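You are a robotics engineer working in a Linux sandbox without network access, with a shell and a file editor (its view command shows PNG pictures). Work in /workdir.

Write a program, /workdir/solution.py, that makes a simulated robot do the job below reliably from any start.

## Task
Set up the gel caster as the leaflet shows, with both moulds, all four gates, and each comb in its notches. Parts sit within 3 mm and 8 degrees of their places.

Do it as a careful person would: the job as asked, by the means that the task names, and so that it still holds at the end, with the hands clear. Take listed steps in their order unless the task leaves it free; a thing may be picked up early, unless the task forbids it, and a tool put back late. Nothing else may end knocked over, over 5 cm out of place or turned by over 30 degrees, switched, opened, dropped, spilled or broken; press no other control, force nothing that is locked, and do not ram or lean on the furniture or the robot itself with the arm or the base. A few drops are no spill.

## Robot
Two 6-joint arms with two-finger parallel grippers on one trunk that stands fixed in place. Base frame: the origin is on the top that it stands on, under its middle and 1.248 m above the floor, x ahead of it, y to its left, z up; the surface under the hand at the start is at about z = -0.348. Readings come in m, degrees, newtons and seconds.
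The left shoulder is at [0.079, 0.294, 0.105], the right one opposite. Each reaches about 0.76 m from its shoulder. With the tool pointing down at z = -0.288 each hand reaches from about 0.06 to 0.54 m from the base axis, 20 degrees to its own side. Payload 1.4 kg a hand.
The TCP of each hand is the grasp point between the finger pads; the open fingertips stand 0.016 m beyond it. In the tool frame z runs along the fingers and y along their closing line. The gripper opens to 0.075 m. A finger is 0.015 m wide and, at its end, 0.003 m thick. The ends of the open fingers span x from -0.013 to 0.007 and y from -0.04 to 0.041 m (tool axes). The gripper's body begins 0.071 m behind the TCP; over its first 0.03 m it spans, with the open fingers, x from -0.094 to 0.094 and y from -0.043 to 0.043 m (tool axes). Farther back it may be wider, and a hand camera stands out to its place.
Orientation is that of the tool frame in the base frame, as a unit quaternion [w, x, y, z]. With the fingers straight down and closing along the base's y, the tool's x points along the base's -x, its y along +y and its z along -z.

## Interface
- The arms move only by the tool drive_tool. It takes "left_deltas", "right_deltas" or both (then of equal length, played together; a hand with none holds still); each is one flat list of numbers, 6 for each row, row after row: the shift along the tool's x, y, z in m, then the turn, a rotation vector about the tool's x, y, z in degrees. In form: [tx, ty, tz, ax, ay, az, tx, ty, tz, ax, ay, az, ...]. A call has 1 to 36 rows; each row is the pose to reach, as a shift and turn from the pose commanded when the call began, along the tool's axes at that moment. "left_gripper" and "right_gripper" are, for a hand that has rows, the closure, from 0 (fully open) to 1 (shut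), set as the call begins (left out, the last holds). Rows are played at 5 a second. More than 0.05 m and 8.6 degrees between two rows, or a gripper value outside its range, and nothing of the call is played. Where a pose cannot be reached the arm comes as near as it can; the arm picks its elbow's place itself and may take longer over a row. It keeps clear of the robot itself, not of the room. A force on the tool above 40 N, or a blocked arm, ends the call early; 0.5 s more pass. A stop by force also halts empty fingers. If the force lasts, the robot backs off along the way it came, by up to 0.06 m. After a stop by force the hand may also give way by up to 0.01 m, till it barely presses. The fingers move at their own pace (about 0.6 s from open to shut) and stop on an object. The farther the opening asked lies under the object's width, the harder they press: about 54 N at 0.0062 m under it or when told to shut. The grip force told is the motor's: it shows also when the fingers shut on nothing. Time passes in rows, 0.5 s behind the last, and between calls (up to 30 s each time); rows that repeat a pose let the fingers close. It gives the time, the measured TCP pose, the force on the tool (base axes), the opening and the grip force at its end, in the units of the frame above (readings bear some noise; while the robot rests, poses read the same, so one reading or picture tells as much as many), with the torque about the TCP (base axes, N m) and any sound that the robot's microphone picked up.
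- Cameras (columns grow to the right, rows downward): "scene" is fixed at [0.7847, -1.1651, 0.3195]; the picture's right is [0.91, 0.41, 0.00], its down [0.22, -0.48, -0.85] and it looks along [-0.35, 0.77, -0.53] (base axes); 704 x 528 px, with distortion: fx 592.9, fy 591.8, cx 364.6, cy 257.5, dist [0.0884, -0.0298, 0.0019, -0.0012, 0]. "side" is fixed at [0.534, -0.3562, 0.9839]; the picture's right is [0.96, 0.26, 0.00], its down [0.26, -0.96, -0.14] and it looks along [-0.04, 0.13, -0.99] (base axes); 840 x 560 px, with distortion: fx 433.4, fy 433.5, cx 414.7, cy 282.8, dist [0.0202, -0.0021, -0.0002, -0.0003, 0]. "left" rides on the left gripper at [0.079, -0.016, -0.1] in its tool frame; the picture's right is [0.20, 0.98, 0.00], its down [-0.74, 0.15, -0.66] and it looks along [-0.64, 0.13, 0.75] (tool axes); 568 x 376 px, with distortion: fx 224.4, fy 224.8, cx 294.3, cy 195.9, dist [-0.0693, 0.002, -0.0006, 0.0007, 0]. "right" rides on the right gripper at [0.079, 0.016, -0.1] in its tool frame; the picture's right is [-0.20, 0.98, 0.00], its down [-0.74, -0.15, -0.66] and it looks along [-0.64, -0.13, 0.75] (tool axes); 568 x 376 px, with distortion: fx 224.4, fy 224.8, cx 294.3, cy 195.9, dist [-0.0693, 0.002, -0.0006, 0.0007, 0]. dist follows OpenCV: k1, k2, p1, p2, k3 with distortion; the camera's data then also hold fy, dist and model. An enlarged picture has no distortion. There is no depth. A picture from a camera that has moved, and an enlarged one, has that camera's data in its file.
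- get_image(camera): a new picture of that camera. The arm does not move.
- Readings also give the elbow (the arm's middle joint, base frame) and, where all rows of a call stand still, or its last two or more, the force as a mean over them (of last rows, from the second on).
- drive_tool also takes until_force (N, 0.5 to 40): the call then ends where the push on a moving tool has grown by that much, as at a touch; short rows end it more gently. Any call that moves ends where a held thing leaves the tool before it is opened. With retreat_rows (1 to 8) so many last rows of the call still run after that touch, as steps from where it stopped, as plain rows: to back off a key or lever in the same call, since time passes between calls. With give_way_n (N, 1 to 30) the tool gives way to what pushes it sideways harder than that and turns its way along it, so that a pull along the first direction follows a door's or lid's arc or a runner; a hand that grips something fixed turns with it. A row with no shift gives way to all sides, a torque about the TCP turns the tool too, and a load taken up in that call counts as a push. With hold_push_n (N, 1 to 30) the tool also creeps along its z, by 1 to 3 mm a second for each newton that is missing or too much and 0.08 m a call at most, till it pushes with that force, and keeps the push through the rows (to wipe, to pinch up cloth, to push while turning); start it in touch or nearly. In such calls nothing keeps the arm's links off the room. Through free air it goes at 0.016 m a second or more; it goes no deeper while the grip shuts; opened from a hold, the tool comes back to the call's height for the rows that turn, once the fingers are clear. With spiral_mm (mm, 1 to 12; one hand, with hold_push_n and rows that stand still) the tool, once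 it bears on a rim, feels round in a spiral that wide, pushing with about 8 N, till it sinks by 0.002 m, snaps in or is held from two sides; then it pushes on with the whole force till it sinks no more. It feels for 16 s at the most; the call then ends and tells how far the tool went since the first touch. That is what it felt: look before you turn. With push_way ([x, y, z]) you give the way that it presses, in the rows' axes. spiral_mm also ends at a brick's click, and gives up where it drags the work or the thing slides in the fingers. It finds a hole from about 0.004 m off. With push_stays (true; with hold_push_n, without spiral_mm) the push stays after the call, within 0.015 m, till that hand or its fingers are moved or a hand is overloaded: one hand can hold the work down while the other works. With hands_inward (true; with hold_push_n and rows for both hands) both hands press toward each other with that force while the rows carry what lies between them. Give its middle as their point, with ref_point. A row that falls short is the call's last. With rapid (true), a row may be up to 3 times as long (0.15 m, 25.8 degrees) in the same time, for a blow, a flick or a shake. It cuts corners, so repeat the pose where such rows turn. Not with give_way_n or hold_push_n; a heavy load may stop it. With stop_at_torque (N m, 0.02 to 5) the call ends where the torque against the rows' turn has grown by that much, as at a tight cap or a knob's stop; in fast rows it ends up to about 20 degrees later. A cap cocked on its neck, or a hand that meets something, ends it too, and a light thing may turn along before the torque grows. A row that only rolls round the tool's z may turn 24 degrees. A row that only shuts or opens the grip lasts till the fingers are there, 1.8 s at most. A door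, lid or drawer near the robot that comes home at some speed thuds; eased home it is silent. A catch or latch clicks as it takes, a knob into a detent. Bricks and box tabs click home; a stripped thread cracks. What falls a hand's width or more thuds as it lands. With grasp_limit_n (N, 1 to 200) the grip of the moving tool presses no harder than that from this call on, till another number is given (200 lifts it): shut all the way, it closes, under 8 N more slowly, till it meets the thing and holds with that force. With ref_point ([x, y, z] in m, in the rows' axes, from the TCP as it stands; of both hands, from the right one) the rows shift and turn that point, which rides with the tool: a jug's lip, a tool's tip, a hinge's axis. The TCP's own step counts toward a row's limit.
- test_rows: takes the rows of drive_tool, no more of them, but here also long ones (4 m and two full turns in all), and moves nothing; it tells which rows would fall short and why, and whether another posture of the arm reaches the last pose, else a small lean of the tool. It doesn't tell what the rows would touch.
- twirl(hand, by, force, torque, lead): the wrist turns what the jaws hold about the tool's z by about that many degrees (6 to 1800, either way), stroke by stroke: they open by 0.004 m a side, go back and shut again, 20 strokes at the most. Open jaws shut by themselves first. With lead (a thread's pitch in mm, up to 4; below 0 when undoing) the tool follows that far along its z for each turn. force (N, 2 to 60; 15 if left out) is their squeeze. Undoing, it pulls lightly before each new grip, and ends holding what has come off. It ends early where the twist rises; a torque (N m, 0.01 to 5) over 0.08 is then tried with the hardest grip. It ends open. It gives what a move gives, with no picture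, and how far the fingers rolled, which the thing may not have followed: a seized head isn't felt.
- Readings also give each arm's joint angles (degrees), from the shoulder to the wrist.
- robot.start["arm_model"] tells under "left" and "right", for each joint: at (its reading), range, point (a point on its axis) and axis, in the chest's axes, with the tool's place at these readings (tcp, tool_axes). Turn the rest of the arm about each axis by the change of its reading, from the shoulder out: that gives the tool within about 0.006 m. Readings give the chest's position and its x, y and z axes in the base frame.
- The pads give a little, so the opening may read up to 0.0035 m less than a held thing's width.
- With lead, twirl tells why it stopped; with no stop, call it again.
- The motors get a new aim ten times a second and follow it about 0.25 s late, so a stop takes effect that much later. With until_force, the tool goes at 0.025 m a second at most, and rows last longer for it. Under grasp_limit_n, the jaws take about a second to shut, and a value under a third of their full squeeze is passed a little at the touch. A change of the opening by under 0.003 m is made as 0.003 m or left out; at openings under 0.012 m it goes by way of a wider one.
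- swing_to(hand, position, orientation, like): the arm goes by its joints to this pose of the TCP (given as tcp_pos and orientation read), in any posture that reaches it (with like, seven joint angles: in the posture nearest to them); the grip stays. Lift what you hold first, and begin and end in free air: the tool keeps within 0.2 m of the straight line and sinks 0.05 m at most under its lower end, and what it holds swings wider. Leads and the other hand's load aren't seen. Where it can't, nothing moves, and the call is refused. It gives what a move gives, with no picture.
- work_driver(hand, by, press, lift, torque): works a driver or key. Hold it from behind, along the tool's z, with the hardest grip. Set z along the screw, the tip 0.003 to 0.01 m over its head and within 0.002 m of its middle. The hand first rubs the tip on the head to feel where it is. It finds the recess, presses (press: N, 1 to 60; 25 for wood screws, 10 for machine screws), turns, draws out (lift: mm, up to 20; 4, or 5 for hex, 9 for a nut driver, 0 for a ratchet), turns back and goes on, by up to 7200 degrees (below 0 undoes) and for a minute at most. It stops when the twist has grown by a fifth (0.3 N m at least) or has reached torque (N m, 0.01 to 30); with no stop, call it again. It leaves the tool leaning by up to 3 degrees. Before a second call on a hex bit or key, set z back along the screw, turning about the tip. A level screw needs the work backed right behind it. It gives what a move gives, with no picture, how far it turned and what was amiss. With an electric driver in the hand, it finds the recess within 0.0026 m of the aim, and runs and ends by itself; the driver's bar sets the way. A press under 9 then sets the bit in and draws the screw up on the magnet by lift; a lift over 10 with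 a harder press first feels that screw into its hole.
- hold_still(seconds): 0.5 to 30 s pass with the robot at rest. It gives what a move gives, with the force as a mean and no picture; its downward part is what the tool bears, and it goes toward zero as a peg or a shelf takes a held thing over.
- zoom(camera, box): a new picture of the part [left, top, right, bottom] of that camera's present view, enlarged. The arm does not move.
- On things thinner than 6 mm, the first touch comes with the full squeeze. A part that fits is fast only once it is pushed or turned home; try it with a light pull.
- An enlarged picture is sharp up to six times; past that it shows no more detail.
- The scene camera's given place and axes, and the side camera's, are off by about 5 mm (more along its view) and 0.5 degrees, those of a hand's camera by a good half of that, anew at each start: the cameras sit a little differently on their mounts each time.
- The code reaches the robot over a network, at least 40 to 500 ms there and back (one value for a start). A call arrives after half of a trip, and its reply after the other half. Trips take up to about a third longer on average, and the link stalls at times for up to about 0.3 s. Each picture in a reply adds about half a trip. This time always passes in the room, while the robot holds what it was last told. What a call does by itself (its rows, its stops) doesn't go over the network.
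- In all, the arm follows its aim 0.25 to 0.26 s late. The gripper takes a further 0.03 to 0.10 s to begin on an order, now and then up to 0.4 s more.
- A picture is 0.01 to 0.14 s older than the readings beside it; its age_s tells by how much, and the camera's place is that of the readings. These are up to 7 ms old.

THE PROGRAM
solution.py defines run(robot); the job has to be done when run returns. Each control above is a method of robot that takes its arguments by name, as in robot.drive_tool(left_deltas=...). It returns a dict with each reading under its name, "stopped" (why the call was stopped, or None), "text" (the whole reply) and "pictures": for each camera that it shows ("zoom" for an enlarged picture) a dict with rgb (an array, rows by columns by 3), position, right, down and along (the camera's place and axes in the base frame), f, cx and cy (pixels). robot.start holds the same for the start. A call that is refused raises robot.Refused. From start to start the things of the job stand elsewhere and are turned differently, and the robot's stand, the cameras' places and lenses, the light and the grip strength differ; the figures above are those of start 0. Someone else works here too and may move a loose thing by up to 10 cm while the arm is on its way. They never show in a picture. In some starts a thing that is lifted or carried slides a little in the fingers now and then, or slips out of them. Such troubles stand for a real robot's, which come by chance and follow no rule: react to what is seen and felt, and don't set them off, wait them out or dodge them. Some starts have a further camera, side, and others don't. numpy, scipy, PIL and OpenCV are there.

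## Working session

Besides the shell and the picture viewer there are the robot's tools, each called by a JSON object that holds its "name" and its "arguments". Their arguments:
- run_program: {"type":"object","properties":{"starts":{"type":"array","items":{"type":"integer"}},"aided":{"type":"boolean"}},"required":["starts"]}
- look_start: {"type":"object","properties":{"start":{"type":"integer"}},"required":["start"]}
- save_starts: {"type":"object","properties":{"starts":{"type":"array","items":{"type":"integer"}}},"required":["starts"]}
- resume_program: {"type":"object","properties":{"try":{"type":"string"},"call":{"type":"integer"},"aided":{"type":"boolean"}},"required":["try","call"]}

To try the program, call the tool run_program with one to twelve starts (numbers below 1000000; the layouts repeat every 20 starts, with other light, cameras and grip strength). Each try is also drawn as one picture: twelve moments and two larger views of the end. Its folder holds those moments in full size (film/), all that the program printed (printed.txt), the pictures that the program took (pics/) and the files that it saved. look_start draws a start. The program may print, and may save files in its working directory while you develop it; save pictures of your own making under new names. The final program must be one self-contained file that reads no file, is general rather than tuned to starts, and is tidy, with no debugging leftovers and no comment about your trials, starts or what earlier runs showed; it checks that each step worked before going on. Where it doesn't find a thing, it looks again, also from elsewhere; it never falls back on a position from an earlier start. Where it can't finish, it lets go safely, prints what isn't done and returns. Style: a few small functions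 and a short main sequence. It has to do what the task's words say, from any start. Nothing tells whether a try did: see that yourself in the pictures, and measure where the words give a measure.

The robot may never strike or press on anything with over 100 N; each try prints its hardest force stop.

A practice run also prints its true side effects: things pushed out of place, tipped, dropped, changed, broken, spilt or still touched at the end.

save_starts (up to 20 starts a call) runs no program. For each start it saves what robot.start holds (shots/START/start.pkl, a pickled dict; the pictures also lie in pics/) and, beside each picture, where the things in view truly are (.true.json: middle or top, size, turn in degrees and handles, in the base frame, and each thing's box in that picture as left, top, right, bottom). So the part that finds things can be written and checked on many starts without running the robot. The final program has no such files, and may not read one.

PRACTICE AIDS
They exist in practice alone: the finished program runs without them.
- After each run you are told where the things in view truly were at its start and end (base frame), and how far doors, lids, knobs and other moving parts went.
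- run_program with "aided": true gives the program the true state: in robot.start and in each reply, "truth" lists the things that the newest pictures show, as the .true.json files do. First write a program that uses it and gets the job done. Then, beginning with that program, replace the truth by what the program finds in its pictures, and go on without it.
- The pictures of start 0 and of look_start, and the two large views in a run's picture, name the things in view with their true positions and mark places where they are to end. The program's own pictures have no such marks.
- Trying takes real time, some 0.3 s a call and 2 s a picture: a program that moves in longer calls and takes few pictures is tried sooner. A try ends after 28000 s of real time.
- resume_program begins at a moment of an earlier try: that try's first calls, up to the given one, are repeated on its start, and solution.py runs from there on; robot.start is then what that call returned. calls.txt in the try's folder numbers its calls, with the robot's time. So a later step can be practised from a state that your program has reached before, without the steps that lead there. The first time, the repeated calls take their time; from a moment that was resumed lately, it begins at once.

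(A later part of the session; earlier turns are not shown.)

```bash
cd /workdir && sed -n 1,420p main.py
```

```text
"""Set up the gel caster: two moulds, four gates, four combs."""
import itertools
from collections import namedtuple
from contextlib import suppress

import cv2
import numpy as np
from numpy.linalg import inv, norm
from scipy.ndimage import maximum_filter
from scipy.optimize import linear_sum_assignment
from scipy.spatial import ConvexHull
from scipy.spatial.transform import Rotation

MM, DEG = 0.001, np.pi / 180
UNITS = np.array([MM] * 3 + [DEG] * 3)
MATCH, GOOD, CLEAR, SURE = 0.58, 0.65, 0.68, 0.72  # shares of a shape's edges that a picture has to show
RED = 1.35  # red over green, above which a comb is a fine one


class Trouble(Exception):
    """A step did not work."""


class Dropped(Trouble):
    """A part left the fingers."""


class Lost(Trouble):
    """A thing is not where it was."""


# ---------------------------------------------------------------- poses

def pose(xyz=(0, 0, 0), turn=(0, 0, 0)):
    T = np.eye(4)
    T[:3, :3] = Rotation.from_rotvec(turn).as_matrix()
    T[:3, 3] = xyz
    return T


def at(x=0, y=0, z=0, rx=0, ry=0, rz=0):
    """A pose from millimetres and degrees."""
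    return pose(*np.split(UNITS * (x, y, z, rx, ry, rz), 2))


def twist(T):
    return np.r_[T[:3, 3], Rotation.from_matrix(T[:3, :3]).as_rotvec()]


def gap(a, b):
    """Pose b as seen from pose a, in millimetres and degrees."""
    return twist(inv(a) @ b) / UNITS


def apply(T, points):
    return points @ T[:3, :3].T + T[:3, 3]


def raised(T, height):
    return at(z=height) @ T


def shift(things, motion):
    for thing in things:
        thing.pose = motion @ thing.pose


# ---------------------------------------------------------------- shapes (mm)

class Shape:
    """A union of convex solids, with points sampled along its edges."""

    def __init__(self, solids, step=2.0, rounding=0.0):
        self.rounding = rounding * MM
        solids = [np.array(s, float) * MM for s in solids]
        hulls = [np.unique(ConvexHull(s).equations.round(7) + 0.0, axis=0) for s in solids]
        self.corners = np.vstack(solids)
        self.planes = np.tile([0, 0, 0, -1.0], (len(hulls), max(map(len, hulls)), 1))
        samples = []
        for k, (corners, planes) in enumerate(zip(solids, hulls)):
            self.planes[k, :len(planes)] = planes
            on = abs(corners @ planes[:, :3].T + planes[:, 3]) < 1e-6
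            for i, j in itertools.combinations(range(len(corners)), 2):
                faces, span = planes[on[i] & on[j], :3], corners[j] - corners[i]
                count = round(norm(span) / (step * MM))
                if len(faces) == 2:
                    samples += [[corners[i] + span * (n + 0.5) / count, span / norm(span), *faces]
                                for n in range(count)]
        samples = np.array(samples)
        outward = np.linalg.pinv(samples[:, 2:]) * 0.05 * MM
        filled = sum(self.contains(samples[:, 0] + outward @ side) * 1
                     for side in ((1, 1), (1, -1), (-1, 1)))
        self.edges = samples[filled % 2 == 0]

    def contains(self, points):
        return (self.planes[..., :3] @ points.T + self.planes[..., 3:] < 0).all(1).any(0)

    def outline(self, eye):
        """The edge points, moved out to where the rounded edges are seen from the eye."""
        points, normals = self.edges[:, 0], self.edges[:, 2:]
        facing = (normals * (eye - points)[:, None]).sum(2)
        mix = np.where(facing.prod(1, keepdims=True) < 0, abs(facing[:, ::-1]), 1)
        outward = (normals * mix[..., None]).sum(1)
        return points + self.rounding * outward / norm(outward, axis=1, keepdims=True)

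    def hides(self, points, eye):
        """Which points this shape covers as seen from the eye."""
        start = self.planes[..., :3] @ points.T + self.planes[..., 3:] + 0.02 * MM
        end = (self.planes[..., :3] @ eye + self.planes[..., 3])[..., None]
        with np.errstate(divide="ignore", invalid="ignore"):
            t = start / (start - end)
        enter = np.where(start > 0, np.where(end < 0, t, 2), 0).max(1)
        leave = np.where((start <= 0) & (end > 0), t, 1).min(1)
        return (enter < leave).any(0)


def box(xs, ys, zs):
    return list(itertools.product(xs, ys, zs))


def both(value):
    return -value, value


def notched_wall(xs, length, notches, foot, top):
    """A wall along y with 8 mm deep notches, their mouths chamfered."""
    solids = [box(xs, both(length), (foot, top - 8))]
    ends = [-length, *(y + s for y in notches for s in both(2.85)), length]
    for y0, y1 in zip(ends[::2], ends[1::2]):
        tooth = box(xs, (y0, y1), (top - 8,))
        for y, inward in ((y0, 1.5), (y1, -1.5)):
            free = abs(y) == length
            tooth += box(xs, (y,), (top,)) if free else (
                box(xs, (y,), (top - 1.5,)) + box(xs, (y + inward,), (top,)))
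        solids.append(tooth)
    return solids


def caster_shape():
    solids = [box(both(107.15), (-87.45, 69.35), (3.4, 13.75))]
    for bay, end in itertools.product(both(BAY), both(1)):
        solids.append(box((bay - 30, bay + 30), (end * 50.4, end * 56.3), (13, 16.7)))
        for side in both(1):
            post = [box((34.8, 41), (41.5, 65.5), (13,)) + box((34.8,), (41.5, 65.5), (36.5,))
                    + box((36.3, 41), (41.5, 65.5), (38,))]
            for slot, mouth, far in ((50.7, 49.2, 41.5), (56.3, 57.8, 65.5)):
                post.append(box((29.6, 34.8), (slot, far), (13,)) + box((29.6, 34.8), (slot,), (36.5,))
                            + box((29.6, 34.8), (mouth, far), (38,)))
            solids += [np.array(s) * (side, end, 1) + (bay, 0, 0) for s in post]
    return Shape(solids)


def mould_shape():
    walls = [s for side in both(1) for s in notched_wall((side * 25, side * 29), 50, (-32, 0, 32), 1.2, 30)]
    return Shape([box(both(25), both(50), (1.2, 3.9))] + walls, 1.5)


def rack_shape(top):
    walls = [s for side in both(1) for s in notched_wall((side * 25, side * 30), 80, RACK_SLOTS, 2, top)]
    return Shape([box(both(35.4), both(84.5), (0.4, 2.7))] + walls)


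def finger_shape(side):
    levels = [box((6.5, back), (side * inner, side * outer), (z,)) for z, back, inner, outer in
              ((15.5, -5.15, -0.15, 2.88), (-11.3, -29, 0.74, 7.45), (-46.5, -59.4, 2.94, 21.8), (-70, -60, 3, 24))]
    return Shape([a + b for a, b in zip(levels, levels[1:])], 1.0)


BAY, PITCH = 56, 44
RACK_SLOTS = PITCH * np.arange(-1.5, 2)
SHAPES = {
    "caster": caster_shape(),
    "mould": mould_shape(),
    "gate": Shape([box(both(34), both(2.35), (1.6, 32.4)) + box(both(32.4), both(2.35), (0, 34))], 1.0),
    "fine comb": Shape([box(both(36.2), both(1.7), (0.8, 27.2))], 1.0, 0.8),
    "gate rack": rack_shape(20),
    "comb rack": rack_shape(32),
    "finger+": finger_shape(1),
    "finger-": finger_shape(-1),
    "palm": Shape([box(both(94), both(43), (-115, -71))], 8.0),
}
TEETH = np.array(box(both(20.7), (0,), (-16.2,))) * MM  # the corners at the tips of a comb's teeth
SHAPES["coarse comb"] = SHAPES["fine comb"]
TINTS = {  # weights of log red, green and blue that make a thing stand out from the tray
    "caster": (-1.8, 1.8, 0),
    "mould": (1, 0, -1),
    "gate": (-0.5, -0.5, -0.5),
    "fine comb": (1.3, -1.3, 0),
    "coarse comb": (0.7, 0.7, 0.7),
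}


class Thing:
    def __init__(self, kind, T):
        self.kind, self.shape, self.pose = kind, SHAPES[kind], T
        self.height = (self.shape.corners[:, 2].max() + self.shape.rounding) / MM
        self.base, self.handled = self, False

    @property
    def middle(self):
        return self.pose @ at(z=self.height / 2)

    @property
    def stray(self):
        """Whether this is a gate or comb that has fallen."""
        return self.base is self and self.kind.endswith(("gate", "comb"))

    def width(self, grip):
        """Its width between the fingers of a tool that has this pose on it."""
        return round((np.ptp(self.shape.corners @ grip[:3, 1]) + 2 * self.shape.rounding) / MM)

    def moved(self, motion):
        return Thing(self.kind, motion @ self.pose)


# ---------------------------------------------------------------- seeing

class View:
    """An enlarged picture, and the pose of its camera."""

    def __init__(self, picture):
        self.rgb, self.f = picture["rgb"], picture["f"]
        self.centre = np.array([picture["cx"], picture["cy"]])
        self.size = np.array(self.rgb.shape[1::-1])
        axes = np.array([picture[k] for k in ("right", "down", "along")]).T
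        self.pose = pose(picture["position"], Rotation.from_matrix(axes).as_rotvec())
        self.tone = cv2.GaussianBlur(10 * np.sqrt(self.rgb.astype(np.float32) + 4), (0, 0), 0.8)

    def project(self, points):
        local = apply(inv(self.pose), points)
        return self.f * local[..., :2] / np.maximum(local[..., 2:], 1e-3) + self.centre

    def shows(self, points, cover):
        """Indices of the points that lie in the picture and are not covered."""
        pixels = self.project(points)
        keep = np.flatnonzero(((pixels > 3) & (pixels < self.size - 4)).all(1))
        for thing in cover:
            back = inv(thing.pose)
            keep = keep[~thing.shape.hides(apply(back, points[keep]), apply(back, self.pose[:3, 3]))]
        return keep

    def edges(self, things, cover=()):
        """The things' visible edge points and their directions, in the room."""
        points = np.vstack([apply(t.pose, t.shape.outline((inv(t.pose) @ self.pose)[:3, 3])) for t in things])
        ways = np.vstack([t.shape.edges[:, 1] @ t.pose[:3, :3].T for t in things])
        keep = self.shows(points, [*things, *cover])
        return points[keep], ways[keep]

    def trace(self, points, ways):
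        """Where edge points fall in the picture, and the unit normals of their edges."""
        pixels = self.project(points)
        along = self.project(points + 1e-4 * ways) - pixels
        along /= norm(along, axis=1, keepdims=True) + 1e-12
        return pixels, along[:, ::-1] * (-1, 1)

    def colours(self, plate, cover):
        """The colours seen on the upper part of a gate or comb."""
        points = apply(plate.pose @ at(z=plate.height), np.array(box(range(-32, 33, 4), (0,), (-8, -5, -2))) * MM)
        u, v = np.round(self.project(points[self.shows(points, cover)])).astype(int).T
        return self.rgb[v, u] + 8.0

    def redness(self, comb, cover):
        """How red a comb's bar looks: about 1 for a white one, 2 for a red one."""
        red, green, _ = self.colours(comb, cover).T
        return np.percentile(red / green, 70) if len(red) > 4 else RED

    def has(self, plate, cover):
        """Whether a plate's place shows its colour: black for a gate, white or red for a comb."""
        colours = self.colours(plate, cover)
        grey = colours.max(1) < 1.8 * colours.min(1)
        dark = colours.max(1) < 0.75 * (np.median(self.rgb.max(2)) + 8)
        hits = {"gate": grey & dark, "coarse comb": grey & ~dark, "fine comb": colours[:, 0] > RED * colours[:, 1]}
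        return hits[plate.kind].sum() > max(10, len(colours) / 2)

    def patches(self, kind, cover):
        """The outlines of the patches that stand out in a plate's colour. Cut ones merge with what cuts them."""
        colours = cv2.GaussianBlur(np.log(self.rgb + np.float32(8)), (0, 0), 0.8)
        tint = colours @ np.float32(TINTS[kind])
        tint = (tint - np.median(tint)) * ((np.ptp(colours, axis=2) < 0.5) | (kind == "fine comb"))
        for thing in cover:
            cv2.fillConvexPoly(tint, cv2.convexHull(np.int32(self.project(apply(thing.pose, thing.shape.corners)))), 1)
        tint[:4] = tint[-4:] = tint[:, :4] = tint[:, -4:] = 1
        masks = [cv2.morphologyEx(np.uint8(tint > least), cv2.MORPH_OPEN, None) for least in (0.1, 0.2, 0.35, 0.6, 0.9)]
        outlines = [line for mask in masks for line in cv2.findContours(mask, cv2.RETR_LIST, cv2.CHAIN_APPROX_SIMPLE)[0]]
        return [line[:, 0] for line in outlines if cv2.contourArea(line, True) < -300]

    def edge_maps(self):
        """How much each pixel stands out as an edge, for eight directions."""
        smooth = cv2.GaussianBlur(self.tone, (0, 0), 1.0)
        du, dv = (cv2.Sobel(smooth, -1, *d) / 8 for d in ((1, 0), (0, 1)))
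        slopes = [norm(du * np.cos(a) + dv * np.sin(a), axis=2) for a in np.arange(8) * np.pi / 8]
        maps = []
        for k in range(8):
            edge = np.maximum(slopes[k] - 0.7 * slopes[k - 4], 0).astype(np.float32)
            edge = cv2.GaussianBlur(edge / (edge + 1.5), (0, 0), 2.0)
            maps.append(np.pad((edge - cv2.blur(edge, (31, 31)))[1:-1, 1:-1], 1))
        return np.array(maps)

    def offsets(self, pixels, across, blur):
        """Distance along each normal to the picture's edges nearby, and how sure it is."""
        steps = np.arange(-int(3 * blur) - 4, int(3 * blur) + 5)
        line = pixels[:, None] + steps[:, None] * across[:, None]
        along = (across[:, ::-1] * (-1, 1))[:, None]
        tone = sum(sample(self.tone, line + s * along) for s in range(-2, 3)) / 5
        slope = norm(tone[:, 2:] - tone[:, :-2], axis=2) / 2
        a, b, c = slope[:, :-2], slope[:, 1:-1], slope[:, 2:]
        where = steps[2:-2] + 0.5 * (a - c) / np.minimum(a - 2 * b + c, -1e-6)
        weight = ((b > a) & (b >= c) & (b > 0.9)) * b / (b + 3) * np.exp(-0.5 * (where / blur) ** 2)
        total = weight.sum(1)
        return (weight * where).sum(1) / (total + 1e-9), total / (total + 0.15)


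def sample(image, pixels):
    u, v = np.moveaxis(pixels.astype(np.float32), -1, 0)
    return cv2.remap(image, u, v, cv2.INTER_LINEAR, borderMode=cv2.BORDER_REPLICATE)


def fit(view, things, cover, frame, spread, start=np.eye(4)):
    """The rigid motion that lays the things' edges on the picture's, and the share that match.

    spread tells how far (mm, degrees) they may be off along and about the axes of frame.
    """
    stiff = np.diag((UNITS * spread) ** -2.0)
    motion, score = start, 0.0
    for blur in np.geomspace(4, 1, 4):
        points, ways = view.edges([t.moved(motion) for t in things], cover)
        if len(points) < 20:
            return start, 0.0
        for _ in range(3):
            pixels, across = view.trace(points, ways)
            offset, sure = view.offsets(pixels, across, blur)
            nudges = [frame @ pose(*np.split(e, 2)) @ inv(frame) for e in 1e-6 * np.eye(6)]
            J = np.array([((view.project(apply(n, points)) - pixels) * across).sum(1) for n in nudges]) * 1e6
            weighted = J * sure / (3 * blur ** 2)
            pull = weighted @ offset - stiff @ twist(inv(frame) @ motion @ frame)
            step = frame @ pose(*np.split(np.linalg.solve(weighted @ J.T + stiff, pull), 2)) @ inv(frame)
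            motion, points, ways = step @ motion, apply(step, points), ways @ step[:3, :3].T
            score = sure.mean()
    return motion, score


def sweep(view, points, frame, axes, vote, count):
    """The motions on a grid (mm, degrees, in frame) whose points get the best vote, with that vote."""
    grid = np.stack(np.meshgrid(*axes, indexing="ij"), -1)
    moves, local = (grid * UNITS).reshape(-1, 6), np.float32(apply(inv(frame), points).T)
    eye, votes = inv(view.pose) @ frame, []
    for batch in np.array_split(moves, 1 + len(moves) * len(points) // 300000):
        turns = np.float32(eye[:3, :3] @ Rotation.from_rotvec(batch[:, 3:]).as_matrix())
        x, y, z = np.moveaxis(turns @ local + np.float32(apply(eye, batch[:, :3]))[..., None], 1, 0)
        scale = np.float32(view.f) / np.maximum(z, 1e-3)
        votes.append(vote(*(np.clip(w * scale + np.float32(c + 0.5), 0, n - 1).astype(np.int32)
                            for w, c, n in zip((x, y), view.centre, view.size))))
    votes = np.concatenate(votes).reshape(grid.shape[:-1])
    best = votes.max(-1)
    peaks = sorted(map(tuple, np.argwhere(best == maximum_filter(best, 5))), key=lambda n: -best[n])
    return [(frame @ at(*grid[n][votes[n].argmax()]) @ inv(frame), best[n]) for n in peaks[:count]]


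def guesses(view, things, cover, frame, reach, count):
    """The motions within reach (mm, degrees, in frame) that best lay the edges on the picture's."""
    points, ways = (a[::1 + len(a) // 300] for a in view.edges(things, cover))
    if len(points) < 20:
        return []
    pixels, across = view.trace(points, ways)
    axes = []
    for limit, way in zip(reach, np.eye(6)):
        pace = norm(view.project(apply(frame @ at(*way) @ inv(frame), points)) - pixels, axis=1).mean()
        half = round(limit * pace / 4)
        axes.append(np.linspace(-limit, limit, 2 * half + 1) if half else [0])
    maps, bins = view.edge_maps(), np.round(np.arctan2(*across.T[::-1]) * 8 / np.pi).astype(int) % 8
    return [motion for motion, _ in sweep(view, points, frame, axes, lambda u, v: maps[bins, v, u].mean(1), count)]


def probes(thing, margin):
    """Round a thing's outline: points inside it, low and high, and outside it, low and high."""
    low, high = thing.shape.corners.min(0), thing.shape.corners.max(0)
    if thing.kind == "caster":
        high[2] = 14 * MM
    middle, half = (low + high) / 2, (high - low) / 2
    ring = [(1, 0), (0.7, 1), (0.7, -1)] if half[1] < 5 * MM else [
        (x, y * side) for side in both(1) for x, y in ((1, 0.25), (1, 0.75), (0.25, 1), (0.75, 1))]
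    ring = np.vstack([ring, -np.array(ring)])
    inward = np.minimum(0.6 * margin, half[:2])
    layers = [np.c_[ring * half[:2] + np.trunc(ring) * out, np.full(len(ring), z * half[2])]
              for out, z in ((-inward, 0), (-inward, 0.6), (0.9 * margin, -1), (0.9 * margin, 1))]
    return apply(thing.pose, middle + np.stack(layers, 1))


def spot(view, things, frame, reach, turns, count):
    """The motions within reach (mm, in frame) that put the things on patches of their colour, with their vote."""
    things, step = [t for t in things if t.kind in TINTS], 16 if reach[2] else 8
    blur = max(0.6, 2 * MM * view.f / norm(frame[:3, 3] - view.pose[:3, 3]))
    tints = cv2.GaussianBlur(np.log(view.rgb + np.float32(8)), (0, 0), blur) @ np.float32([TINTS[t.kind] for t in things]).T
    points = [probes(t, step * MM) for t in things]
    layer = np.repeat(np.arange(len(things)), [4 * len(p) for p in points])

    def contrast(u, v):
        a, b, c, d = np.moveaxis(tints[v, u, layer].reshape(len(u), -1, 4), 2, 0)
        return np.clip(np.minimum(a, b) - np.minimum(c, d), -1, 1).mean(1)

    axes = [np.arange(-limit, limit + 1, step) for limit in reach] + [[0], [0], turns]
    return sweep(view, np.vstack(points).reshape(-1, 3), frame, axes, contrast, count)


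def search(view, things, cover, frame, spread, reach, count=5):
    """Like fit, from where the things are and from the best few guesses. A rack is also tried one slot on."""
    fits = [best_fit(fit(view, things, cover, frame, spread, start)
                     for start in [np.eye(4), *guesses(view, things, cover, frame, reach, count)])]
    if "rack" in things[0].kind and reach[0] > PITCH / 2:
        rack = things[0].pose
        fits += [fit(view, things, cover, frame, spread, fits[0][0] @ rack @ at(y=y) @ inv(rack)) for y in both(PITCH)]
        fits.sort(key=lambda found: (0.5 - found[1]) * len(view.edges([t.moved(found[0]) for t in things], cover)[0]))
    return fits[0]


def best_fit(fits):
    return max(fits, key=lambda found: found[1])


def fit_lean(view, part, cover):
```

```bash
cd /workdir && sed -n 420,800p main.py
```

```text
def fit_lean(view, part, cover):
    """Fit one part that stands in notches, where it may lean."""
    return search(view, [part], cover, part.pose @ at(z=3), (1.5, 0.5, 0.5, 3, 0.7, 1), (0, 0, 0, 12, 0, 0), 2)


def fit_aslant(view, part, cover):
    """Fit a part that has fallen, and may lie tipped on top of something."""
    def near(tip):
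        tipped = part.moved(tip)
        motion, score = search(view, [tipped], cover, tipped.middle, [10] * 3 + [8] * 3, (24, 24, 16, 0, 0, 10), 2)
        return motion @ tip, score

    def around(motion, pitches, rolls):
        middle = motion @ part.middle
        return best_fit(near(middle @ at(rx=rx, ry=ry) @ inv(middle) @ motion) for rx in pitches for ry in rolls)

    rough, _ = around(at(z=20), range(-24, 25, 12), range(-48, 49, 12))
    return around(rough, (-5, 0, 5), (-6, 0, 6))


def silhouettes(view, plate, cover, level):
    """Poses a little over a level in which a plate would fill a patch of its colour, each with its misfit (mm)."""
    corners = np.vstack([plate.shape.corners, TEETH]) if "comb" in plate.kind else plate.shape.corners
    turns = Rotation.random(20000, 0).as_matrix()
    ways = np.array([(np.cos(a), np.sin(a)) for a in np.arange(0, 360, 15) * DEG])
    extents = (ways @ turns[:, :2] @ corners.T).max(2) + plate.shape.rounding
    for patch in view.patches(plate.kind, cover):
        rays = np.c_[patch - view.centre, np.full(len(patch), view.f)] @ view.pose[:3, :3].T
        eye = pose(view.pose[:3, 3], Rotation.align_vectors([rays.mean(0)], [[0, 0, 1]])[0].as_rotvec())
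        rays = rays @ eye[:3, :3]
        seen = (rays[:, :2] / rays[:, 2:] @ ways.T).max(0)
        depths = extents.mean(1, keepdims=True) / seen.mean()
        places = np.c_[(depths * seen - extents) @ ways * 2 / len(ways), depths]
        lowest = ((eye[2, :3] @ turns @ corners.T).min(1) + apply(eye, places)[:, 2]) / MM - level
        misfit = abs(depths * seen - extents - places[:, :2] @ ways.T).mean(1) / MM
        misfit += 0.03 * abs(lowest - np.clip(lowest, -15, 55))
        for n in np.argsort(misfit)[:12]:
            if misfit[n] < 2:
                yield eye @ pose(places[n], Rotation.from_matrix(turns[n]).as_rotvec()), misfit[n]


def fit_stray(view, plate, cover, level, others):
    """The pose of a plate that may lie any way but edge-on, and is none of the others, and how well it matches."""
    fits = [(plate.pose, 0)]
    for T, misfit in silhouettes(view, plate, cover, level):
        guess = Thing(plate.kind, T)
        motion, score = fit(view, [guess], cover, guess.middle, [8] * 6)
        shift([guess], motion)
        sight = gap(guess.middle, view.pose)[:3]
        known = any(norm((t.middle - guess.middle)[:2, 3]) < 35 * MM and abs(np.diag(inv(t.pose) @ guess.pose)).min() > 0.95
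                    for t in others)
        if abs(sight[1]) > 0.28 * norm(sight) and view.has(guess, cover) and not known:
            fits.append((guess.pose, score - 0.06 * misfit))
    return best_fit(fits)


def refine(view, things, cover, motion, score):
    """Where the fit of a base is doubtful, let each of its parts lean, and keep that if it matches better."""
    if score > CLEAR:
        return motion, score
    trial = [t.moved(motion) for t in things]
    for part in trial[1:]:
        lean, match = fit_lean(view, part, [*cover, *(t for t in trial if t is not part)])
        if match > MATCH:
            shift([part], lean)
    nudge, better = fit(view, trial, cover, pose(trial[0].pose[:3, 3]), [2] * 3 + [0.7] * 3)
    if better < max(MATCH, score) + 0.03:
        return motion, score
    for thing, tried in zip(things, trial):
        thing.pose = inv(motion) @ tried.pose
    return nudge @ motion, better


class Camera:
    """A fixed camera. Things are given as a base followed by what sits in it."""

    tilt = 0.3  # degrees by which it may lean unnoticed

    def __init__(self, robot, name):
        self.robot, self.name, self.lens = robot, name, View(robot.start["pictures"][name])
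        self.pose, self.eye = self.lens.pose, np.eye(4)

    def cover(self):
        return []

    def picture(self, area):
        corners = np.round(np.tile(self.lens.size, 2) * area).astype(int).tolist()
        view = View(self.robot.zoom(camera=self.name, box=corners)["pictures"]["zoom"])
        view.pose = self.pose @ self.eye
        return view

    def close_up(self, point):
        """A picture round a point, at about 1.4 pixels a millimetre."""
        x, y, z = apply(inv(self.pose @ self.eye), point)
        half = np.clip(self.lens.f * MM / z / 1.4, 1 / 6, 1) / 2
        centre = np.clip((self.lens.f * np.array([x, y]) / z + self.lens.centre) / self.lens.size, half, 1 - half)
        return self.picture(np.r_[centre - half, centre + half])

    def settle(self, view, things, motion, level):
        """Share out a fitted motion: tilt and height are the camera's error, the rest is where the things are."""
        pivot, upright = pose(self.pose[:3, 3]), Rotation.align_vectors([[0, 0, 1]], [motion[:3, 2]])[0]
        error = pivot @ pose(turn=upright.as_rotvec()) @ inv(pivot)
        if level is not None:
            error = raised(error, level - (error @ motion @ things[0].pose)[2, 3] / MM)
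        shift([self, view], error)
        shift(things, error @ motion)
        self.tilt = min(self.tilt, 0.7)

    def sightings(self, things, level):
        """Likely poses of a base in front of the robot, each with its weight; views from above count more."""
        view, middle = self.picture((0, 0, 1, 1)), at(370, 0, -200 if level is None else level)
        shift(things, middle @ inv(things[0].pose))
        found, reach = [], (220, 400, 300) if level is None else (250, 550, 0)
        for motion, vote in spot(view, things, middle, reach, range(0, 360, 10), 5):
            ray = abs(view.pose - motion @ middle)[:3, 3]
            found.append((vote * (ray[2] / norm(ray)) ** 1.5, self, motion @ middle))
        return found

    def confirm(self, things, guess, level):
        """Check a likely pose of a base by its edges, either way round, and take it if they match."""
        view, frame, fits = self.close_up(guess[:3, 3]), pose(guess[:3, 3]), []
        for turn in (0, 180):
            shift(things, guess @ at(rz=turn) @ inv(things[0].pose))
            motion, score = search(view, things, self.cover(), frame, (30, 30, 30, self.tilt, self.tilt, 8),
                                   (55, 55, 70 if level is None else 0, 0, 0, 10))
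            fits.append((motion, score, things[0].pose))
        motion, score, start = best_fit(fits)
        shift(things, start @ inv(things[0].pose))
        motion, score = refine(view, things, self.cover(), motion, score)
        shift(things, motion)
        combs = sorted((t for t in things if t.kind.endswith("comb")), key=lambda t: view.redness(t, self.cover()))
        for comb, kind in zip(combs, sorted(t.kind for t in combs)):
            comb.kind = kind
        if score < MATCH or spot(view, things, frame, (0, 0, 0), [0], 1)[0][1] < 0.35:
            return False
        shift(things, inv(motion))
        self.settle(view, things, motion, level)
        return True

    def confirm_fallen(self, part, guess):
        """Check a likely place of a fallen part, and take its pose if the edges match well."""
        part.pose = guess
        motion, score = fit_aslant(self.close_up(guess[:3, 3]), part, self.cover())
        shift([part], motion)
        return score > GOOD


# ---------------------------------------------------------------- the arms

class Hand(Camera):
    """One arm with its camera. Its pose is the reading, corrected by what the camera last saw."""

    tilt = 4
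    AHEAD = (0.27, 0.08, 0.77, 0.6)  # the part of the camera's view that shows the fingers' work
    SLACK = np.array([0.4, 0.8, 0.8, 1.4, 1.2, 1.2]) * DEG  # the play that friction gives each joint

    def __init__(self, robot, name):
        self.robot, self.name, self.lens, self.reply = robot, name, View(robot.start["pictures"][name]), robot.start
        self.side = 1 if name == "left" else -1
        self.shift, self.turn = np.zeros(3), np.eye(3)
        self.home = self.read
        self.eye = inv(self.home) @ self.lens.pose
        self.held, self.span, self.calibrated = None, 75, False
        model = {key: np.array(value) for key, value in robot.start["arm_model"][name].items()}
        real = norm(model["axis"], axis=1) > 0.5
        self.axes = model["axis"][real] / norm(model["axis"][real], axis=1, keepdims=True)
        self.pivots = model["point"][real] + robot.start["chest position"]
        self.zero, self.limits = model["at"][real] * DEG, model["range"][real] * DEG

    @property
    def read(self):
        w, *xyz = self.reply[self.name + "_orientation"]
        return pose(self.reply[self.name + "_tcp_pos"], Rotation.from_quat([*xyz, w]).as_rotvec())

    @property
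    def pose(self):
        T = self.read
        T[:3, :3], T[:3, 3] = self.turn @ T[:3, :3], T[:3, 3] + self.shift
        return T

    @pose.setter
    def pose(self, T):
        self.shift, self.turn = T[:3, 3] - self.read[:3, 3], T[:3, :3] @ self.read[:3, :3].T

    @property
    def width(self):
        return self.reply[self.name + "_grip_width"] / MM

    def as_read(self, T):
        T = T.copy()
        T[:3, :3], T[:3, 3] = self.turn.T @ T[:3, :3], T[:3, 3] - self.shift
        return T

    def forward(self, angles):
        """The tool's pose as it would read at these joint angles, and the Jacobian there."""
        turns = Rotation.from_rotvec(self.axes * (angles - self.zero)[:, None]).as_matrix()
        T, pivots, axes = np.eye(4), [], []
        for pivot, axis, turn in zip(self.pivots, self.axes, turns):
            pivots.append(apply(T, pivot))
            axes.append(T[:3, :3] @ axis)
            T[:3] = T[:3] @ np.r_[np.c_[turn, pivot - turn @ pivot], [[0, 0, 0, 1]]]
        T = T @ self.home
        return T, np.c_[np.cross(axes, T[:3, 3] - pivots), axes].T

    def solve(self, goal):
        """Joint angles for a pose, or None."""
        goal, angles = self.as_read(goal), self.limits.mean(1) * (0, 1, 1, 1, 1, 0) + (0, 0.6, 0, 0.6, 0, 0)
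        for _ in range(25):
            T, J = self.forward(angles)
            miss = np.r_[goal[:3, 3] - T[:3, 3], twist(goal @ inv(T))[3:]]
            if norm(miss) < 1e-4:
                return angles if ((self.limits[:, 0] < angles) & (angles < self.limits[:, 1])).all() else None
            step = np.linalg.solve(J.T @ J + 1e-5 * np.eye(6), J.T @ miss)
            angles = angles + step / max(1, norm(step) / 0.5)
        return None

    def room(self, goal):
        """Degrees left to the nearest joint limit at a pose; a stretched elbow counts as less."""
        angles = self.solve(goal)
        if angles is None:
            return -90
        return min(*(angles - self.limits[:, 0]) / DEG, *(self.limits[:, 1] - angles) / DEG, 0.4 * (angles[2] / DEG - 14))

    def drive(self, path, **options):
        """Play poses as rows, the last one twice."""
        rows = [gap(self.read, T) * (MM, MM, MM, 1, 1, 1) for T in [*path, path[-1]]]
        self.reply = self.robot.drive_tool(**{self.name + "_deltas": np.ravel(rows).tolist()}, **options)
        if self.held and (self.width < self.span - 3 or "left the tool" in str(self.reply["stopped"])):
            raise Dropped(f"the {self.held.kind} slipped out of the {self.name} hand")

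    def line(self, end, speed):
        """Poses that lead smoothly to an end as it would read, or as far toward it as one call goes."""
        way = gap(self.read, end)
        rows = max(norm(way[:3]) / speed, norm(way[3:]) / 4.5, 1)
        way, count = way * min(1, 28 / rows), min(28, int(rows + 0.99))
        return [self.read @ at(*way * (1 - np.cos(np.pi * n / count)) / 2) for n in range(1, count + 1)]

    def step(self, goal, speed=20):
        """Go straight to a pose, at about so many millimetres a row."""
        self.drive(self.line(self.as_read(goal), speed))

    def ease(self, goal):
        """Come down to a pose with each joint turning one set way, so friction acts alike each time."""
        angles = self.solve(goal)
        if angles is None:
            return self.step(goal, 8)
        down = np.linalg.solve(self.forward(angles)[1], [0, 0, -10 * MM, 0, 0, 0])
        back = np.where(down > -0.3 * DEG, 1, -1) * np.clip(abs(down), self.SLACK, 4 * DEG)
        path = [self.forward(angles - share * back)[0] for share in (1, 0.7, 0.45, 0.25, 0.1, 0)]
        self.drive(self.line(path[0], 15) + path)

    def lower(self, goal):
        """Come down to a pose, or till something is touched."""
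        self.drive(self.line(self.as_read(goal), 4), until_force=12)

    def move(self, goal, speed=20):
        """Step to a pose till the hand is there; a wide turn goes round the way that the joints allow."""
        ends = [self.solve(T) for T in (self.pose, goal)]
        if norm(gap(self.pose, goal)[3:]) > 120 and not any(angles is None for angles in ends):
            halfway = self.forward(np.mean(ends, 0))[0]
            halfway[:3, 3] = (self.read + self.as_read(goal))[:3, 3] / 2
            self.drive(self.line(halfway, speed))
        for _ in range(4):
            self.step(goal, speed)
            miss = gap(self.pose, goal)
            if norm(miss[:3]) < 12 and norm(miss[3:]) < 4:
                return
        raise Trouble(f"the {self.name} hand does not get where it should")

    def open(self):
        """Open a little wider than the part that this hand is at."""
        self.drive([self.read], **{self.name + "_gripper": max(0, 1 - (self.span + 18) / 75)}, grasp_limit_n=200)

    def shut(self):
        self.drive([self.read], **{self.name + "_gripper": 1}, grasp_limit_n=35 if self.span < 10 else 20)

    def fingers(self):
        return [Thing("finger" + sign, self.pose @ at(y=side * self.width / 2))
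                for sign, side in (("+", 1), ("-", -1))]

    def load(self):
        """The held part, where it is now."""
        self.held.pose = self.pose @ self.grip
        return self.held

    def cover(self):
        return self.fingers() + ([self.load()] if self.held else [])

    def calibrate(self):
        """Find the camera's place on the hand from the open fingers, unless that is known."""
        if self.calibrated:
            return
        view = self.picture((0.33, 0.3, 0.71, 0.68))
        motion, score = search(view, self.fingers(), (), self.pose, [3] * 3 + [0.3] * 3, (12, 10, 12, 0, 0, 0), 8)
        if score > MATCH:
            self.eye, self.calibrated = inv(self.pose) @ inv(motion) @ view.pose, score > CLEAR

    def orient(self, view, things, arriving):
        """Place a base with what sits in it and the hand relative to each other; tell how well they match."""
        fits = [] if arriving else [fit(view, things, self.cover(), pose(self.pose[:3, 3]), [2] * 3 + [0.7] * 3)]
        for reach in [(50, 50, z, 0, 0, 8) for z in (6, 24)] if arriving else [(15, 15, 6, 0, 0, 3)]:
            if not fits or fits[-1][1] < CLEAR:
                fits.append(search(view, things, self.cover(), pose(things[0].pose[:3, 3]), [15] * 3 + [4] * 3, reach))
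        motion, score = refine(view, things, self.cover(), *best_fit(fits))
        if score > MATCH:
            self.settle(view, things, motion, things[0].pose[2, 3] / MM)
        return score

    def follow(self, view, plate, cover, arriving):
        """Like orient, for a fallen plate: only fits count that lie on its colour."""
        frame, reach = pose(plate.middle[:3, 3]), 30 if arriving else 8
        starts = guesses(view, [plate], cover, frame, (reach, reach, reach / 2, 0, 0, reach / 4), 12 if arriving else 2)
        fits = [fit(view, [plate], cover, frame, [reach / 2] * 3 + [reach / 6] * 3, start) for start in [np.eye(4), *starts]]
        motion, score = best_fit((motion, score * view.has(plate.moved(motion), cover) - norm(gap(frame, motion @ frame)) / 400)
                                 for motion, score in fits)
        if score > MATCH:
            self.settle(view, [plate], motion, plate.pose[2, 3] / MM)
        return score

    def inspect(self, view, cover):
        """Measure how the held part sits in the fingers: as it was taken, slid down and tipped, or any way."""
        part, cover = Thing(self.held.kind, self.pose @ self.taken), [*cover, *self.fingers()]
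        pinch = part.pose @ grasp(part, 0, 0) @ at(z=8)
        firm = fit(view, [part], cover, pinch, (1, 0.3, 1, 0.4, 0.7, 0.4))
        slid = search(view, [part], cover, pinch, (1.2, 0.3, 4, 0.4, 3, 0.4), (0, 0, 12, 0, 18, 0), 3)
        free = search(view, [part], cover, pinch, (3, 0.4, 4, 0.4, 3, 0.4), (8, 0, 12, 0, 18, 0), 3)
        _, _, down, _, tip, _ = gap(pinch, slid[0] @ pinch)
        favour = 0.01 if down > 2.3 or abs(tip) > 4 else -0.03
        loose = [(slid[0], slid[1] + favour), (free[0], free[1] - 0.04)]
        motion, score = best_fit([firm, *(found for found in loose if gap(pinch, found[0] @ pinch)[2] < 15)])
        self.grip = inv(self.pose) @ motion @ part.pose
        return score


# ---------------------------------------------------------------- handling

SEATS = [("mould", at(x, 0, 14)) for x in both(BAY)]
SEATS += [("gate", at(x, y, 17)) for x in both(BAY) for y in both(53.5)]
SEATS += [("coarse comb", at(-BAY, 32, 36)), ("fine comb", at(-BAY, 0, 36)),
          ("fine comb", at(BAY, 32, 36)), ("coarse comb", at(BAY, 0, 36))]
KIT = [("caster", [], 0), ("gate rack", ["gate"] * 4, 11), ("comb rack", ["coarse comb", "fine comb"] * 2, 23),
       ("mould", [], 0), ("mould", [], 0)]
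SEATED = (1.9, 2, 2, 6, 4, 4)  # how far a part may be off its seat (mm, degrees)
Move = namedtuple("Move", "cost hand part grip number seat")


def cost(move):
    return move.cost


def grasp(part, turn, lean):
    """The tool's pose on a part: across a mould's walls, or on a plate's faces."""
    across = 90 if part.kind == "mould" else 0
    return at(z=part.height - 10, rz=across + turn) @ at(ry=180 + lean) @ at(z=-8)


def edge_grasp(plate, end, turn, lean):
    """The tool's pose on a plate that lies face up: across its long edges, near one end."""
    return at(end, 0, plate.height / 2, rx=-90) @ at(rz=turn) @ at(ry=180 + lean) @ at(z=-13)


def aim(part, grip, lift=0):
    """Where the tool takes a part. Half of a plate's lean is left out, so that the fingers free it from its notches."""
    if part.stray:
        return part.pose @ grip @ at(z=-lift)
    lean = 0 if part.kind == "mould" else np.arcsin(part.pose[2, 1]) / DEG
    return part.pose @ at(z=3, rx=-lean / 2) @ at(z=lift - 3) @ grip


class Job:
    def __init__(self, robot):
        self.hands = [Hand(robot, "left"), Hand(robot, "right")]
        self.cameras = self.hands + [Camera(robot, name) for name in ("side", "scene") if name in robot.start["pictures"]]
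        self.caster, self.level, self.things, self.seated = None, None, [], {}

    def group(self, base):
        return [base] + [t for t in self.things if t.base is base and t is not base]

    def other(self, hand):
        return self.hands[hand is self.hands[0]]
```

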